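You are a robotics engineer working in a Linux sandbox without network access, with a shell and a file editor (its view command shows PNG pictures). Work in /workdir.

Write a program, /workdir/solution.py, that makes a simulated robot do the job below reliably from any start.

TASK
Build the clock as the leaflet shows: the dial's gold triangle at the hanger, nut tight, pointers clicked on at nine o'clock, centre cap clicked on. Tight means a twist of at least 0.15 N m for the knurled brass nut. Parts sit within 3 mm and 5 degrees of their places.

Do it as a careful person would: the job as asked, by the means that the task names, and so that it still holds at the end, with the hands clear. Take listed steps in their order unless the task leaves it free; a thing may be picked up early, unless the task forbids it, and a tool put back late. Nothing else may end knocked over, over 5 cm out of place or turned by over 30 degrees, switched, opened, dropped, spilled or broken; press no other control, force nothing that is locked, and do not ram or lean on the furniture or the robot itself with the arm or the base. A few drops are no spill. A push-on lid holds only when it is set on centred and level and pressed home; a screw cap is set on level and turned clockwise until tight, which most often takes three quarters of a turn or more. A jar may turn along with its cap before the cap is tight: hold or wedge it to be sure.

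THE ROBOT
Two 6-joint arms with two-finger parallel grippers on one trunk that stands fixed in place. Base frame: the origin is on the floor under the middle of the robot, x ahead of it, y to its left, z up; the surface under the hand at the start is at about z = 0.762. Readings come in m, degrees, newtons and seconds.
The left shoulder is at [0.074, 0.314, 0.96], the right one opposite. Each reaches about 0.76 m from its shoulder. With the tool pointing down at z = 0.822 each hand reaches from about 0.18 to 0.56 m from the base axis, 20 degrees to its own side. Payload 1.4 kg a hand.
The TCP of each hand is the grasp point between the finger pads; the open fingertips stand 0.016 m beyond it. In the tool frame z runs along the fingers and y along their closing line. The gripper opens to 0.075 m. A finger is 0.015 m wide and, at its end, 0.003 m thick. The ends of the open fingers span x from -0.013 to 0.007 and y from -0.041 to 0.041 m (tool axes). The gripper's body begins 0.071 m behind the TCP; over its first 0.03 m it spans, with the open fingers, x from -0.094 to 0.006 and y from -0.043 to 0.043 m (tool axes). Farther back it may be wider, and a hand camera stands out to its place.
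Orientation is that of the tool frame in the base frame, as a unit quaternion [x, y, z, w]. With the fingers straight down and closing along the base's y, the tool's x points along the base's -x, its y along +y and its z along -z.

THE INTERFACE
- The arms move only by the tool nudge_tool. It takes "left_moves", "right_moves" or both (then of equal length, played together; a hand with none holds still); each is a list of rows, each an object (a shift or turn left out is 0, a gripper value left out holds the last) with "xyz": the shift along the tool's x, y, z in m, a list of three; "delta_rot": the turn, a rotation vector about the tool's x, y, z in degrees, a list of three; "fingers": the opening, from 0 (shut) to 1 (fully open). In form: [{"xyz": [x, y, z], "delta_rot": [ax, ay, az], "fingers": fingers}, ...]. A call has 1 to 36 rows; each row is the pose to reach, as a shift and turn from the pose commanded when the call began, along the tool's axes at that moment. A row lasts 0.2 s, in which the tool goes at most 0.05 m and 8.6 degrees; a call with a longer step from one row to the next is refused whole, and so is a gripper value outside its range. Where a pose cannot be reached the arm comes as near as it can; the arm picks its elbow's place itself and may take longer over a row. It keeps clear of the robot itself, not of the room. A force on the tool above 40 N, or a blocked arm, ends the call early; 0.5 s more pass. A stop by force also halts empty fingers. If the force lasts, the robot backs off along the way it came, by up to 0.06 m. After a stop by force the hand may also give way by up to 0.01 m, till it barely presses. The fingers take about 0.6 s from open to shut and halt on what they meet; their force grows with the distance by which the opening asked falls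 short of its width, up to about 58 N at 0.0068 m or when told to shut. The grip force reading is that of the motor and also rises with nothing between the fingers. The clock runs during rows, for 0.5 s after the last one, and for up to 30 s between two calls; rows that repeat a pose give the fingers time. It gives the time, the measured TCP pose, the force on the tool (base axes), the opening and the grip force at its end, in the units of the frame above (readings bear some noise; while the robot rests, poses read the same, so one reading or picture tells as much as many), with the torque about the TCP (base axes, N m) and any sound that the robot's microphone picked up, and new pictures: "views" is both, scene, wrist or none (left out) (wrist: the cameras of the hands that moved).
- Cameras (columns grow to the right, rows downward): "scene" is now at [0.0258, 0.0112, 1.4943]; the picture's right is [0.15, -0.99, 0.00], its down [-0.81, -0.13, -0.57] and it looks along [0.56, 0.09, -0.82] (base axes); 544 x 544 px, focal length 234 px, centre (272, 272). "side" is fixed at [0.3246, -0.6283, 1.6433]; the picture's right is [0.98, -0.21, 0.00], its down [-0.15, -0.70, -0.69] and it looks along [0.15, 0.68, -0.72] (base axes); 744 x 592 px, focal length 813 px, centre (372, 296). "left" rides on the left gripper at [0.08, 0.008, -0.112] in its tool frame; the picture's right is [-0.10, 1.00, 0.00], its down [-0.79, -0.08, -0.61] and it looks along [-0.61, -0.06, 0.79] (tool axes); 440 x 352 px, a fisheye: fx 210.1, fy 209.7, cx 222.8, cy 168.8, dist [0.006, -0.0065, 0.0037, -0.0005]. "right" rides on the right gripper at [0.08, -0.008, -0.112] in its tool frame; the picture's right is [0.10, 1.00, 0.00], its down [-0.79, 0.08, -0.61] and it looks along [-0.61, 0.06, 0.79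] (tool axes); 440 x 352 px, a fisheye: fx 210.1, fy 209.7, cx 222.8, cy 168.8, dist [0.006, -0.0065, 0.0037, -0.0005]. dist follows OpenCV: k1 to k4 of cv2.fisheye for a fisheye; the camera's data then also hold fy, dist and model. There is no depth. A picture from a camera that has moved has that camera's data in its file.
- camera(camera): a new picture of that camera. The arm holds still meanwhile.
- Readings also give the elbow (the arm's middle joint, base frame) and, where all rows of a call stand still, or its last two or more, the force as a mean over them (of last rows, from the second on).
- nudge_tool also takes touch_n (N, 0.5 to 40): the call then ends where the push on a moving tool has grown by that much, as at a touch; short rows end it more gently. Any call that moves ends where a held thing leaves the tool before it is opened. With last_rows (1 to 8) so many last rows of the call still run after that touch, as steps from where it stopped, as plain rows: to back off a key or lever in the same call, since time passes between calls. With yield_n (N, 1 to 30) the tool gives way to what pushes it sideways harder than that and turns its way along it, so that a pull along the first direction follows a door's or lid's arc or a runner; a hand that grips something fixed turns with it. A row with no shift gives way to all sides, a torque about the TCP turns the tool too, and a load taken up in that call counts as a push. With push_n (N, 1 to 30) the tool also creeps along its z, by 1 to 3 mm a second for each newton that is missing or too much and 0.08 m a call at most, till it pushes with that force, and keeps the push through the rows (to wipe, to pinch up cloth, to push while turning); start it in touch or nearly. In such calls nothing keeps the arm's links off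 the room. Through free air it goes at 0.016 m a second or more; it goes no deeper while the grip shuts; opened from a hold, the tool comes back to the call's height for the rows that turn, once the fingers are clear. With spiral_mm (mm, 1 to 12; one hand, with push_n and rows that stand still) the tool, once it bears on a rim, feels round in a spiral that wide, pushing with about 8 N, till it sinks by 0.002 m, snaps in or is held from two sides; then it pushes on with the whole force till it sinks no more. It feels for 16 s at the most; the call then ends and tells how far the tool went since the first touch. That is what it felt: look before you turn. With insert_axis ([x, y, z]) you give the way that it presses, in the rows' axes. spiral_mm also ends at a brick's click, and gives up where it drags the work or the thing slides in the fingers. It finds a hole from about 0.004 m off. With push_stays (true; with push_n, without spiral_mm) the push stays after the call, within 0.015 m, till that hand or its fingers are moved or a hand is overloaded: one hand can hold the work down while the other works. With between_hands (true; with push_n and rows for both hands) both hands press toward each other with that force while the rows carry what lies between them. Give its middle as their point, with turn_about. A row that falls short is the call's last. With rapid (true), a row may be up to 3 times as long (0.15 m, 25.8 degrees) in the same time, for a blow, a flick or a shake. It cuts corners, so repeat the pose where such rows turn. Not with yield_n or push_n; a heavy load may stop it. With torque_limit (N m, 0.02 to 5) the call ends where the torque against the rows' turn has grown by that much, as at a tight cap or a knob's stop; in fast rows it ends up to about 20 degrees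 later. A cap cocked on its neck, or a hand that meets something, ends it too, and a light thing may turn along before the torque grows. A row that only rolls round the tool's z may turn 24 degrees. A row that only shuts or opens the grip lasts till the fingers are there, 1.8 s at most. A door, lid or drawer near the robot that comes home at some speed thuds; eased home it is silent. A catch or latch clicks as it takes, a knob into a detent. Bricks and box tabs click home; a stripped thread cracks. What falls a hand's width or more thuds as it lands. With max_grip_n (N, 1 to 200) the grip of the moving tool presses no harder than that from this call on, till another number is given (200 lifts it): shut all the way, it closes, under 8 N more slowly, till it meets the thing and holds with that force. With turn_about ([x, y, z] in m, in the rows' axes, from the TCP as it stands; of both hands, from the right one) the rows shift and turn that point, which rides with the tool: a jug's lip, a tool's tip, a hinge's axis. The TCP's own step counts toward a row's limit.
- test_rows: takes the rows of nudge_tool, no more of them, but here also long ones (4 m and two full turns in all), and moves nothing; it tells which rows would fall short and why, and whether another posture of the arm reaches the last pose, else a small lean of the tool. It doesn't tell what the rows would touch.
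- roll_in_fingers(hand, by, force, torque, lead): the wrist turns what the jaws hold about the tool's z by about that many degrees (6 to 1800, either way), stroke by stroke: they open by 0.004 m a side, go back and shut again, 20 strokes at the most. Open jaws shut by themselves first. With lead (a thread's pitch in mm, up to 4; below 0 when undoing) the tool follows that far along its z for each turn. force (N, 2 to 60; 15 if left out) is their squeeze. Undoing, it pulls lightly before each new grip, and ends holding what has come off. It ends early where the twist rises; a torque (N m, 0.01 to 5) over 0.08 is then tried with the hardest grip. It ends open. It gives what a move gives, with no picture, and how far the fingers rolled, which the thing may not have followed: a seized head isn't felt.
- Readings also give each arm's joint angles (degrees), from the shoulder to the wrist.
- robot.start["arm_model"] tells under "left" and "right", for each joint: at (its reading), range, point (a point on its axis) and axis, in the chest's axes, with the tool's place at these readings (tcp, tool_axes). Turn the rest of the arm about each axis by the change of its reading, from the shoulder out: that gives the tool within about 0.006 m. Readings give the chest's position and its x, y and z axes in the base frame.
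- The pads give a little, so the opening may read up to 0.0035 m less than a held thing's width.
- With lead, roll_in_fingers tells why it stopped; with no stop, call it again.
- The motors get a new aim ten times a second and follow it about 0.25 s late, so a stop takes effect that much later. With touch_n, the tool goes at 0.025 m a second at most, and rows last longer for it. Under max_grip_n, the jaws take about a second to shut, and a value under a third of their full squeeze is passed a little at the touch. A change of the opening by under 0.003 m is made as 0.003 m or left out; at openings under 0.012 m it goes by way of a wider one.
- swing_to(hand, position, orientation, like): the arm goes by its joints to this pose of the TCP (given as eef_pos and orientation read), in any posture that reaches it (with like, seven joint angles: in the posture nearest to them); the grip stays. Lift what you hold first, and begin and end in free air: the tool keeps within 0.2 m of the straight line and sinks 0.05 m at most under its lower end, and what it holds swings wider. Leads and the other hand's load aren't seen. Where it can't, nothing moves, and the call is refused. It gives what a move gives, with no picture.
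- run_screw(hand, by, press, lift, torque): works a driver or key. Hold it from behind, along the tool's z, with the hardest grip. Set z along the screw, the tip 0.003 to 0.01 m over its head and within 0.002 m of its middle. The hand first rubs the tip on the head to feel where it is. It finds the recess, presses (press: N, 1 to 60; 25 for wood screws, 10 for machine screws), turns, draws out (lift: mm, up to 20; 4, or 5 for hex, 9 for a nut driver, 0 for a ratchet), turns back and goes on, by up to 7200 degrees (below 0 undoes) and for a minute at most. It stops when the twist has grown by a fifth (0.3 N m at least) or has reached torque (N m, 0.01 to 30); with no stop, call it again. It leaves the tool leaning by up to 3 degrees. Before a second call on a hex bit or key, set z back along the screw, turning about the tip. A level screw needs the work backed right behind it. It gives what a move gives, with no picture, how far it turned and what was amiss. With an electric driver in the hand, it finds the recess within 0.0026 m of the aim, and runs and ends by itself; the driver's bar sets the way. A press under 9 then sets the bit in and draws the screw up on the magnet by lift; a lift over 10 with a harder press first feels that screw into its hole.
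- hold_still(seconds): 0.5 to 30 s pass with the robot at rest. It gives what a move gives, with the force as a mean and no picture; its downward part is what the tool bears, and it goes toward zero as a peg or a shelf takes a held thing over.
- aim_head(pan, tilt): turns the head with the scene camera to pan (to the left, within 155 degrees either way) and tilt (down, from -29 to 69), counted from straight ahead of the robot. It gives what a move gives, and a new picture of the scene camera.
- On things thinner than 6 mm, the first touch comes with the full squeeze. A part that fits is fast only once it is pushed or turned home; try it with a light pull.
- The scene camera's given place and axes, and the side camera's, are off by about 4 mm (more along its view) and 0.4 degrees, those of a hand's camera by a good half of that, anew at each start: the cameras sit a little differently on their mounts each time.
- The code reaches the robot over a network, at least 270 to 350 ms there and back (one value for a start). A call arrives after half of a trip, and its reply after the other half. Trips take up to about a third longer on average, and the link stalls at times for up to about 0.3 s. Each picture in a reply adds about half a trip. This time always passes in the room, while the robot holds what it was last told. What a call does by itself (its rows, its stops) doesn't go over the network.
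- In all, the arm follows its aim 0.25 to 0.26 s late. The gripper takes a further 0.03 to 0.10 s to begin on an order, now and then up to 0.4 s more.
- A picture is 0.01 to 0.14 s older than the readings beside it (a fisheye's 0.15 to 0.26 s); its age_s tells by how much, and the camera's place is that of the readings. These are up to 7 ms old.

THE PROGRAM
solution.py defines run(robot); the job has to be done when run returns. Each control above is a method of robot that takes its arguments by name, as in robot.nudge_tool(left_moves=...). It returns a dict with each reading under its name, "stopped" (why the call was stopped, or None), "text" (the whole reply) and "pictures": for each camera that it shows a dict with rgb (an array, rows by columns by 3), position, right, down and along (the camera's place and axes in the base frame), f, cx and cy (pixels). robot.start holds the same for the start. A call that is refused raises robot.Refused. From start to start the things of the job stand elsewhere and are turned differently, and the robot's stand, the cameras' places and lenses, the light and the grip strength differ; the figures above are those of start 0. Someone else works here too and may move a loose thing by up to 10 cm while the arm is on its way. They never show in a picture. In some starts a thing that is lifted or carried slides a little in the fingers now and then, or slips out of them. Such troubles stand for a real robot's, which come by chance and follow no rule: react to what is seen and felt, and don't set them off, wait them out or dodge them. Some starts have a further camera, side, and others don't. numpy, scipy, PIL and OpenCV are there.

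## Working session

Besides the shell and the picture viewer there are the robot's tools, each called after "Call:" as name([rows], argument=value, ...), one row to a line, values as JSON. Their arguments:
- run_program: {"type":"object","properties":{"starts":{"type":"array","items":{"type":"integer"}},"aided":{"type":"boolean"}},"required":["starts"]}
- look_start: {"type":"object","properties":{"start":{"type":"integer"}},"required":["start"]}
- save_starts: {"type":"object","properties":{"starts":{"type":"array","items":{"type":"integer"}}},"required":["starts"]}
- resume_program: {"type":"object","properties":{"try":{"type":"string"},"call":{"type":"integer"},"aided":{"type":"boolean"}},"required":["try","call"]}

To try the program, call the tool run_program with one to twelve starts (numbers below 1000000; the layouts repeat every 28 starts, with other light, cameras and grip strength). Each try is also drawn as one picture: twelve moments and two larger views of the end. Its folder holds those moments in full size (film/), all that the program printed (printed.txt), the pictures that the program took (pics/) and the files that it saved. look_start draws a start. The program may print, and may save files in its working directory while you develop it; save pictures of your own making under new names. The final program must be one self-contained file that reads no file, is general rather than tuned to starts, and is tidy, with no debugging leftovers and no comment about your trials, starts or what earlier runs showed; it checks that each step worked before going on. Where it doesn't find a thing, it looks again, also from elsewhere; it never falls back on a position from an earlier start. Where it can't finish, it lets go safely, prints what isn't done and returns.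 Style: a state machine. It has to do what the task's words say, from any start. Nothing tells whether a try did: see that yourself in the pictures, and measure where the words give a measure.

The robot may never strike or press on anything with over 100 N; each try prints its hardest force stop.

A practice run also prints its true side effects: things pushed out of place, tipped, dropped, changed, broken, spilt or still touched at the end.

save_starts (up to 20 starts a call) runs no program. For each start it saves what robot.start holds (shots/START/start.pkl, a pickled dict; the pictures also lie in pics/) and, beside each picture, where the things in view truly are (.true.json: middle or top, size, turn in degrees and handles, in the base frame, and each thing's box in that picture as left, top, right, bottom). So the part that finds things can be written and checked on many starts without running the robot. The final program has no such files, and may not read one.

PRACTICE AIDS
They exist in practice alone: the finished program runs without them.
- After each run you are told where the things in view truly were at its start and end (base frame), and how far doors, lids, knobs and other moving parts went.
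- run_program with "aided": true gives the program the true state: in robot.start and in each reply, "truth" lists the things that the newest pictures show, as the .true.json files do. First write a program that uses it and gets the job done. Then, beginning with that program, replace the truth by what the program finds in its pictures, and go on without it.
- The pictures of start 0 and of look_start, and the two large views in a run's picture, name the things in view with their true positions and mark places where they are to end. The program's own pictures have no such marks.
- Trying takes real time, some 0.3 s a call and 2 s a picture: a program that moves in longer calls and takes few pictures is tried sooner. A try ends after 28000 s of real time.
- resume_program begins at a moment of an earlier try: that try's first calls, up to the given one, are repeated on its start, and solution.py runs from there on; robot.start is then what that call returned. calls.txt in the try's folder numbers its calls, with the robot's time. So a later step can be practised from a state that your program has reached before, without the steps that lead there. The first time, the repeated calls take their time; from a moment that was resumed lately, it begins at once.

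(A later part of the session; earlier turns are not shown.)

```bash
cd /workdir && ls && wc -l src/*
```

```text
__pycache__
build.sh
bundle.py
clock.py
core.py
dev.py
e_rub.py
ex.py
kin.py
models.py
mont.py
pics
reach.py
reach2.py
reach3.py
reach4.py
runs
shots
solution.py
src
src_v028
start0
t1.py
t10.py
t11.py
t12.py
t13.py
t14.py
t15.py
t16.py
t17.py
t18.py
t19.py
t2.py
t20.py
t21.py
t3.py
t4.py
t5.py
t6.py
t7.py
t8.py
t9.py
trk.py
trk_old.py
v
vis.py
  109 src/01_geometry.py
  129 src/02_solids.py
  242 src/03_pictures.py
   61 src/04_survey.py
  251 src/05_arm.py
  131 src/06_world.py
   59 src/07_parts.py
  263 src/08_job.py
  233 src/09_job2.py
 1478 total
```

```bash
cd /workdir && cat src/01_geometry* src/02_solids* src/03_pictures*
```

```text
"""Builds the poured clock: spacer, dial, washer, nut, hour pointer, minute pointer, cap.

The arms are soft and their readings are off by millimetres, so every fine move is
steered by the hand cameras: models of the things are fitted to the edges in each
picture, and short pulses on the joints take out what error is left.

Lengths are in metres, angles in degrees, and poses are 4 x 4 matrices.
"""
from collections import Counter
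from dataclasses import dataclass
from functools import lru_cache

import cv2
import numpy as np
from scipy.ndimage import gaussian_filter1d
from scipy.spatial import ConvexHull
from scipy.spatial.transform import Rotation


class Trouble(Exception):
    """A step did not work out."""


class OutOfReach(Trouble):
    """An arm cannot take a pose."""


class NotSeen(Trouble):
    """A thing does not show where it was expected."""


# ---------------------------------------------------------------- geometry

UP = np.array([0.0, 0.0, 1.0])
ORIGIN = np.zeros(3)


def rotation(vector):
    """Matrix of a rotation vector given in radians."""
    return cv2.Rodrigues(np.array(vector, float))[0]


def rotation_vector(R):
    return Rotation.from_matrix(R).as_rotvec()


def about_y(degrees):
    return rotation([0, np.radians(degrees), 0])


def about_z(degrees):
    return rotation([0, 0, np.radians(degrees)])


def frame(place=ORIGIN, R=np.eye(3)):
    T = np.eye(4)
    T[:3, :3], T[:3, 3] = R, place
    return T


def inv(T):
    return frame(-T[:3, :3].T @ T[:3, 3], T[:3, :3].T)


def apply(T, points):
    return np.asarray(points) @ T[:3, :3].T + T[:3, 3]


def unit(v):
    return v / np.maximum(np.linalg.norm(v, axis=-1, keepdims=True), 1e-12)


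def twist(A, B):
    """Shift and rotation vector that take pose B to pose A."""
    return np.r_[A[:3, 3] - B[:3, 3], rotation_vector(A[:3, :3] @ B[:3, :3].T)]


def shifted(T, step):
    """Pose T moved by a shift or by a twist."""
    R = rotation(step[3:]) @ T[:3, :3] if len(step) > 3 else T[:3, :3]
    return frame(T[:3, 3] + step[:3], R)


def turned(T, pivot, R):
    """Pose T turned by R about a point."""
    return frame(pivot - R @ pivot, R) @ T


def wrap(degrees):
    return (degrees + 180) % 360 - 180


def heading(T):
    return np.degrees(np.arctan2(T[1, 0], T[0, 0]))


def slant(T):
    """Angle between the z axes of T and of the frame it is given in."""
    return np.degrees(np.arccos(np.clip(T[2, 2], -1, 1)))


def toward(azimuth):
    return about_z(azimuth)[:, 0]


def lean(azimuth, tilt):
    """Tool orientation: fingers down, then tilted to point along the azimuth."""
    return about_z(azimuth) @ about_y(-tilt) @ np.diag([-1.0, 1.0, -1.0])


# ---------------------------------------------------------------- shapes of the things

class Solid:
    """A convex body of one material."""

    def __init__(self, points, material):
        points = np.asarray(points, float)
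        hull = ConvexHull(points)
        self.material = material
        self.middle = points.mean(0)
        self.size = np.linalg.norm(points - self.middle, axis=1).max()
        self.planes, face = np.unique(np.round(hull.equations, 7), axis=0, return_inverse=True)
        face = face.ravel()
        edges = np.array([(*np.delete(hull.simplices[i], k), face[i], face[j])
                          for i in range(len(face)) for k, j in enumerate(hull.neighbors[i])
                          if j > i and face[i] != face[j]])
        self.starts, self.ends, self.faces = points[edges[:, 0]], points[edges[:, 1]], edges[:, 2:]

    def outline(self, eye, step):
        """Points on the outline seen from eye, step radians apart, with their outward normals."""
        facing = self.planes[:, :3] @ eye + self.planes[:, 3] > 0
        rim = facing[self.faces[:, 0]] != facing[self.faces[:, 1]]
        if not rim.any():
            return np.zeros((0, 3)), np.zeros((0, 3))
        a, b = self.starts[rim] - eye, self.ends[rim] - eye
        cross = np.cross(a, b)
        normals = unit(cross) * np.sign(np.sum(cross * (a + eye - self.middle), 1))[:, None]
        arcs = np.arctan2(np.linalg.norm(cross, axis=1), np.sum(a * b, 1))
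        total = np.r_[0, np.cumsum(arcs)]
        along = np.arange(step / 2, total[-1], step)
        i = np.searchsorted(total, along) - 1
        share = (along - total[i]) / arcs[i]
        near = share * np.linalg.norm(a, axis=1)[i]
        share = near / (near + (1 - share) * np.linalg.norm(b, axis=1)[i])
        return eye + a[i] + (b[i] - a[i]) * share[:, None], normals[i]

    def hit(self, eye, rays):
        """Distance along each ray to the body, infinite for a miss."""
        distance = np.full(len(rays), np.inf)
        near = np.linalg.norm(np.cross(rays, self.middle - eye), axis=1) < self.size
        slope = rays[near] @ self.planes[:, :3].T
        with np.errstate(divide='ignore', invalid='ignore'):
            t = -(self.planes[:, :3] @ eye + self.planes[:, 3]) / slope
        enter, leave = np.where(slope < 0, t, 0).max(1), np.where(slope >= 0, t, np.inf).min(1)
        distance[near] = np.where((enter < leave) & (enter > 0), enter, np.inf)
        return distance


def box(xs, ys, zs, material):
    return Solid([(x, y, z) for x in xs for y in ys for z in zs], material)


def lathe(profile, material, at=(0, 0), sides=32):
    """Body of revolution from a list of (radius, height)."""
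    angles = np.arange(sides) * 2 * np.pi / sides
    grow = 2 / (1 + np.cos(np.pi / sides))
    return Solid([(at[0] + grow * r * np.cos(a), at[1] + grow * r * np.sin(a), z)
                  for r, z in profile for a in angles], material)


def disc(radius, bottom, top, material, at=(0, 0), sides=32):
    return lathe([(radius, bottom), (radius, top)], material, at, sides)


def rounded_block(half, radius, bottom, top, material):
    profile = [(radius, bottom), (radius, top - radius), (0.707 * radius, top - 0.293 * radius), (0, top)]
    return Solid([(sx * (half - radius + r * np.cos(a)), sy * (half - radius + r * np.sin(a)), z)
                  for sx in (1, -1) for sy in (1, -1) for a in np.radians([0, 45, 90])
                  for r, z in profile], material)


def pointer(length, widest_at, half_width):
    blade = [(x, side * y, z) for x, y in ((0.006, 0.00286), (widest_at, half_width), (length, 0.0002))
             for side in (1, -1) for z in (0, 0.0024)]
    return [disc(0.00783, 0, 0.0064, 'black'), Solid(blade, 'black')]


def board():
    return box((-0.10, 0.10), (-0.12, 0.12), (-0.008, 0), 'wood')


@lru_cache(None)
def gripper(opening):
    """Fingers (the first four bodies) and gripper body in the tool frame."""
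    knuckle = [(0.006, 0, -0.0104), (0.006, 0.0075, -0.0104),
               (-0.0269, 0.0004, -0.0104), (-0.0269, 0.004, -0.0104)]
    tip = [(x, y, 0.016) for x in (0.006, -0.0063) for y in (0.00015, 0.00277)]
    root = [(0.009, 0.0208, -0.05), (0.009, 0.004, -0.05), (-0.05, 0.004, -0.05), (-0.05, 0.012, -0.05)]
    fingers = [Solid([(x, side * (opening / 2 + y), z) for x, y, z in knuckle + end], 'robot')
               for side in (1, -1) for end in (tip, root)]
    wide = opening / 2 + 0.032
    return fingers + [box((-0.094, 0.010), (-wide, wide), (-0.07, -0.048), 'robot'),
                      box((-0.094, 0.012), (-0.055, 0.055), (-0.13, -0.06), 'robot')]


CORNER = np.array([0.006, 0.0, 0.016])   # lowest edge of the fingertips of a tilted tool

# The clock's frame: origin on top of the movement, z up the shaft, x toward the hanger.
MOVEMENT_TOP = 0.8185
SHAFT_TOP = 0.042
BLOCK = box((-0.0418, 0.0418), (-0.0418, 0.0418), (-0.0672, -0.00715), 'wood')
MOVEMENT = rounded_block(0.02856, 0.0045, -0.00715, 0, 'black')
HANGER = box((0.028, 0.098), (-0.007, 0.007), (-0.005, -0.003), 'steel')
SHAFT = [lathe([(0.004, 0), (0.004, 0.0195), (0.0026, 0.0207)], 'brass', sides=20),
         disc(0.0026, 0.0207, 0.0292, 'white', sides=16),
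         disc(0.00175, 0.0292, 0.035, 'brass', sides=16),
         disc(0.0008, 0.035, 0.0415, 'steel', sides=12)]

# A board's frame: origin in the middle of its top.
BOARD_TOP = 0.748
BOARD_HALF = (0.10, 0.12)
DIAL_STAND = disc(0.024, 0, 0.046, 'wood', at=(0.01, 0.04))

# A part's frame: origin in the middle of its foot, x toward its tip or its triangle.
DIAL_RADIUS, DIAL_THICKNESS = 0.075, 0.006
DIAL_DOTS = np.array([apply(frame(R=about_z(30 * hour)), [0.06375, 0, DIAL_THICKNESS])
                      for hour in range(1, 12)])
DOME = [(0.0063 * np.cos(a), 0.0066 + 0.0034 * np.sin(a)) for a in np.radians([0, 25, 50, 75, 89])]
SHAPES = {
    'spacer': [disc(0.0158, 0, 0.0038, 'black')],
    'dial': [disc(DIAL_RADIUS, 0, DIAL_THICKNESS, 'resin', sides=90)],
    'washer': [disc(0.0109, 0, 0.002, 'brass')],
    'nut': [disc(0.0122, 0, 0.0075, 'brass')],
    'hour pointer': pointer(0.0437, 0.0267, 0.00675),
    'minute pointer': pointer(0.0625, 0.0397, 0.00486),
    'cap': [lathe([(0.0063, 0)] + DOME, 'brass', sides=24)],
}


# ---------------------------------------------------------------- pictures

COLOURS = {'table': (1, 1, 1), 'steel': (1, 1, 1), 'white': (1, 1, 1), 'wood': (1, 0.79, 0.5),
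           'brass': (1, 0.68, 0.12), 'resin': (0.15, 0.6, 0.72), 'black': (0, 0, 0), 'robot': (0, 0, 0)}
MATERIALS = list(COLOURS)


def contrast(inside, outside):
    """Weights on red, green and blue that tell one material from another; zero if none do."""
    a, b = np.array(COLOURS[inside], float), np.array(COLOURS[outside], float)
    if outside == 'robot' or np.allclose(a, b):
        return np.zeros(3)
    if not a.any() or not b.any():
        return unit(a) - unit(b)
    if {inside, outside} == {'brass', 'resin'}:
        return np.array([0.6, 0.15, -0.75]) * (1 if inside == 'brass' else -1)
    if 'resin' in (inside, outside):
        return np.array([-1.0 if inside == 'resin' else 1.0, 0, 0])
    return unit(a - (a @ unit(b)) * unit(b))


CONTRAST = np.array([[contrast(a, b) for b in MATERIALS] for a in MATERIALS])


class Shot:
    """A picture with its camera model; colours are balanced on a part known to be grey."""

    def __init__(self, picture):
        rgb = np.asarray(picture['rgb'], np.float32)
        self.dist = picture.get('dist')
        self.focal = np.array([picture['f'], picture.get('fy', picture['f'])])
        self.centre = np.array([picture['cx'], picture['cy']]) - 0.5
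        u, _, vt = np.linalg.svd(np.array([picture['right'], picture['down'], picture['along']]).T)
        self.pose = frame(picture['position'], u @ vt)
        if self.dist is None:
            grey = np.median(rgb[136:-136, 136:-136].reshape(-1, 3), 0)
        else:
            grey = rgb[285:345, 170:270].reshape(-1, 3).mean(0)   # the gripper's body
        self.rgb = rgb * (grey.mean() / np.maximum(grey, 1)).astype(np.float32)

    def bend(self, angle):
        return 1 + sum(k * angle ** (2 * i + 2) for i, k in enumerate(self.dist))

    def project(self, X):
        """Pixels of points given in the camera's frame."""
        if self.dist is None:
            return X[..., :2] / np.maximum(X[..., 2:], 1e-3) * self.focal + self.centre
        radius = np.maximum(np.hypot(X[..., 0], X[..., 1]), 1e-12)
        angle = np.arctan2(radius, X[..., 2])
        return X[..., :2] * (angle * self.bend(angle) / radius)[..., None] * self.focal + self.centre

    def ray(self, pixel):
        flat = (pixel - self.centre) / self.focal
        if self.dist is None:
            return unit(np.r_[flat, 1])
        angle = radius = np.linalg.norm(flat)
        for _ in range(5):
            angle = radius / self.bend(angle)
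        return np.r_[unit(flat) * np.sin(angle), np.cos(angle)]

    def inside(self, pixels, margin=4):
        within = ((pixels > margin) & (pixels < np.array(self.rgb.shape[1::-1]) - 1 - margin)).all(-1)
        if self.dist is not None:
            within &= np.linalg.norm(pixels - self.centre, axis=-1) < 222 - margin
        return within


def sample(image, pixels):
    """Interpolated values of an image at a two-dimensional array of pixels."""
    pixels = pixels.astype(np.float32)
    return cv2.remap(image, pixels[..., 0], pixels[..., 1], cv2.INTER_LINEAR, borderMode=cv2.BORDER_REPLICATE)


def placed(bodies, T):
    """Bodies, each with its pose, moved by T."""
    return [(solid, T @ pose) for solid, pose in bodies]


def at_origin(solids):
    return [(solid, np.eye(4)) for solid in solids]


def cast(bodies, rays):
    """First body (in the camera's frame) on each ray, -1 for none, and its distance."""
    distances = np.array([solid.hit(inv(T)[:3, 3], rays @ T[:3, :3]) for solid, T in bodies])
    nearest = distances.min(0)
    return np.where(np.isfinite(nearest), distances.argmin(0), -1), nearest


def visible_edges(shot, bodies, T, others, spacing=2.0):
    """Outline points of a model that should show as clear edges, with normals, colour weights and owners."""
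    pixel = 1 / shot.focal[0]
    points, normals, owners = [], [], []
    for i, (solid, pose) in enumerate(bodies):
        p, n = solid.outline(inv(T @ pose)[:3, 3], spacing * pixel * (1 if solid.size < 0.04 else 1.5))
        points.append(apply(pose, p))
        normals.append(n @ pose[:3, :3].T)
        owners.append(np.full(len(p), i))
    points, normals, owners = np.vstack(points), np.vstack(normals), np.concatenate(owners)
    keep = shot.inside(shot.project(apply(T, points)))
    points, normals, owners = points[keep], normals[keep], owners[keep]
    scene = placed(bodies, T) + list(others)
    materials = np.array([MATERIALS.index(solid.material) for solid, _ in scene] + [MATERIALS.index('table')])
    rays, outward = unit(apply(T, points)), normals @ T[:3, :3].T
    hits = cast(scene, unit(np.vstack([rays + outward * pixel * k for k in (-0.3, -2, 0.4, 2)])))[0].reshape(4, -1)
    seen = materials[hits]
    weights = CONTRAST[materials[owners], seen[2]]
    keep = (hits[0] == owners) & (seen[1] == materials[owners]) & (seen[2] == seen[3]) & weights.any(1)
    return points[keep], normals[keep], weights[keep], owners[keep]


def picture_normals(shot, T, points, normals):
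    X, outward = apply(T, points), normals @ T[:3, :3].T
    pixels = shot.project(X)
    tangent = unit(shot.project(X + 1e-4 * np.cross(unit(X), outward)) - pixels)
    across = np.c_[-tangent[:, 1], tangent[:, 0]]
    return pixels, across * np.sign(np.sum(across * (shot.project(X + 1e-4 * outward) - pixels), 1))[:, None]


def find_edges(shot, pixels, across, weights, reach):
    """Offset and strength of the best edge along each normal."""
    steps = np.arange(-reach - 2, reach + 2.01, 0.5)
    lines = pixels[:, None] + across[:, None] * steps[None, :, None]
    along = np.c_[-across[:, 1], across[:, 0]][:, None]
    profile = sum(np.einsum('ntc,nc->nt', sample(shot.rgb, lines + k * along), weights) for k in (-0.7, 0, 0.7)) / 3
    slope = -2 * gaussian_filter1d(profile, 1.3, axis=1, order=1, mode='nearest')
    score = slope * np.exp(-0.5 * (steps / (1.5 * reach)) ** 2)
    score[:, :3] = score[:, -3:] = -1e9
    i, row = score.argmax(1), np.arange(len(pixels))
    for _ in range(2):
        climb = (slope[row, i + 1] > slope[row, i]).astype(int) - (slope[row, i - 1] > slope[row, i])
        i = np.clip(i + climb, 2, len(steps) - 3)
    a, b, c = slope[row, i - 1], slope[row, i], slope[row, i + 1]
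    offset = steps[i] + 0.25 * np.clip((a - c) / np.minimum(a - 2 * b + c, -1e-6), -1, 1)
    return offset, np.where((b >= a) & (b >= c), b, 0)


def find_dots(shot, dots, T, others, reach):
    """The gold dots that show, and their middles in the picture."""
    pixels = shot.project(apply(T, dots))
    clear = shot.inside(pixels, 8)
    for step in ([1, 0, 0], [-1, 0, 0], [0, 1, 0], [0, -1, 0]):
        X = apply(T, dots + 0.005 * np.array(step))
        clear &= cast(others, unit(X))[1] > np.linalg.norm(X, axis=1)
    spread = np.stack([shot.project(apply(T, dots + step)) - pixels for step in np.eye(3)[:2] * 0.004], -1)
    shape = np.linalg.inv(spread @ spread.transpose(0, 2, 1) + 4 * np.eye(2))
    grid = np.mgrid[-8:8.1:0.5, -8:8.1:0.5].reshape(2, -1).T
    window = np.clip(3 - 2 * np.einsum('gi,nij,gj->ng', grid, shape, grid), 0, 1)
    for mask in [np.linalg.norm(grid, axis=1) < reach + 2] + [window] * 3:
        gold = np.maximum(sample(shot.rgb, pixels[:, None] + grid) @ [0.4, 0.6, -1] - 4, 0)
        weight = gold ** 1.5 * mask
        pixels = pixels + weight @ grid / (weight.sum(1)[:, None] + 1e-6)
    clear &= gold[:, len(grid) // 2] > 10
    return dots[clear], pixels[clear]


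def search(shot, bodies, T, others, degrees):
    """Pose within some degrees of the view whose outline lies best on the picture's edges."""
    points, normals, weights, _ = visible_edges(shot, bodies, T, others, spacing=4)
    if len(points) < 10:
        return T
    across = picture_normals(shot, T, points, normals)[1]
    smooth = cv2.GaussianBlur(shot.rgb, (0, 0), 1.5)
    middle = apply(T, points).mean(0)
    count = int(np.radians(degrees) * shot.focal[0] / 2)
    shifts = np.mgrid[-count:count + 1, -count:count + 1].reshape(2, -1).T * 2.0
    best, found = -np.inf, T
    for roll in np.radians(np.linspace(-degrees, degrees, 7)):
        for scale in (0.94, 1, 1.06):
            tried = shifted(turned(T, ORIGIN, rotation(unit(middle) * roll)), middle * (scale - 1))
            pixels = shot.project(apply(tried, points))
            inner, outer = (sample(smooth, pixels + k * across + shifts[:, None]) for k in (-2, 2))
            scores = np.tanh(np.einsum('snc,nc->sn', inner - outer, weights) / 15).mean(1)
            if scores.max() > best:
                best, centre = scores.max(), pixels.mean(0)
                swing = np.cross(shot.ray(centre), shot.ray(centre + shifts[scores.argmax()]))
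                found = turned(tried, ORIGIN, rotation(swing))
    return found


def belief(shift, degrees, axes=np.eye(3)):
    """Information matrix of a pose known to these standard deviations along and about the axes."""
    deviations = np.r_[np.broadcast_to(shift, 3), np.radians(np.broadcast_to(degrees, 3))]
    both = np.kron(np.eye(2), axes)
    return both @ np.diag(deviations ** -2.0) @ both.T


class Fit:
    """The pose of a model in the camera's frame, fitted to a picture's edges from a first guess.

    prior is the belief in the guess, about pivot; share is the part of the outline that was found.
    """

    def __init__(self, shot, bodies, guess, others, prior, pivot=None, reaches=(6, 4, 2.5, 2, 2), dots=None):
        self.pose, self.share, self.found, self.owners = guess, 0.0, np.zeros(0, bool), np.zeros(0, int)
        self.information = prior
        pivot = guess[:3, 3] if pivot is None else pivot
        for reach in reaches:
            points, normals, weights, owners = visible_edges(shot, bodies, self.pose, others)
            if len(points) < 6:
                return
            pixels, across = picture_normals(shot, self.pose, points, normals)
            offset, strength = find_edges(shot, pixels, across, weights, reach)
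            goals, trust = pixels + across * offset[:, None], np.clip((strength - 1.5) / 4, 0, 1)
            if dots is not None:
                shown, middles = find_dots(shot, dots, self.pose, placed(bodies[1:], self.pose) + others, reach)
                points, goals = np.vstack([points, shown, shown]), np.vstack([goals, middles, middles])
                across = np.vstack([across, np.repeat(np.eye(2), len(shown), 0)])
                trust, owners = np.r_[trust, [6] * 2 * len(shown)], np.r_[owners, [-1] * 2 * len(shown)]
            for scale in (reach, reach / 2, max(reach / 3, 0.8), max(reach / 4, 0.8)):
                X = apply(self.pose, points)
                pixels = shot.project(X)
                misses = np.sum((goals - pixels) * across, 1)
                slopes = np.stack([np.sum((shot.project(X + 1e-5 * e) - pixels) * across, 1)
                                   for e in np.eye(3)], 1) / 1e-5
                J = np.c_[slopes, np.cross(X - pivot, slopes)]
                weight = 4 * trust / (1 + (misses / scale) ** 2) ** 2
                moved = self.pose @ inv(guess)
                drift = np.r_[apply(moved, pivot) - pivot, rotation_vector(moved[:3, :3])]
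                self.information = J.T @ (J * weight[:, None]) + prior
                step = np.linalg.solve(self.information, J.T @ (weight * misses) - prior @ drift)
                self.pose = shifted(turned(self.pose, pivot, rotation(step[3:])), step[:3])
        misses = np.sum((goals - shot.project(apply(self.pose, points))) * across, 1)
        self.points, self.owners, self.found = points, owners, (np.abs(misses) < 1) & (trust > 0.3)
        self.share = self.found.mean()


def triangle_angle(shot, T):
    """Where the gold triangle lies on a dial at pose T (camera's frame), and how well the pattern matches."""
    angles, radii = np.radians(np.arange(0, 360, 0.5)), np.arange(0.052, 0.074, 0.001)[:, None]
    x, y = radii * np.cos(angles), radii * np.sin(angles)
    pixels = shot.project(apply(T, np.stack([x, y, np.full_like(x, DIAL_THICKNESS)], -1)))
    colours = sample(shot.rgb, pixels)
    gold = np.clip(6 * (colours[..., 0] - colours[..., 2]) / (colours.sum(-1) + 30), 0, 1) * shot.inside(pixels)
    pattern = np.clip(((x - 0.0535) * 0.55 - np.abs(y)) / 0.001 + 0.5, 0, 1)
    for hour, (dx, dy, _) in enumerate(DIAL_DOTS, 1):
        pattern += np.exp(-((x - dx) ** 2 + (y - dy) ** 2) / (2 * (0.002 if hour % 3 else 0.003) ** 2))
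    pattern -= pattern.mean(1, keepdims=True)
    match = np.fft.irfft((np.fft.rfft(gold) * np.conj(np.fft.rfft(pattern))).sum(0))
    return wrap(np.degrees(angles[match.argmax()])), match.max() / (pattern ** 2).sum()
```

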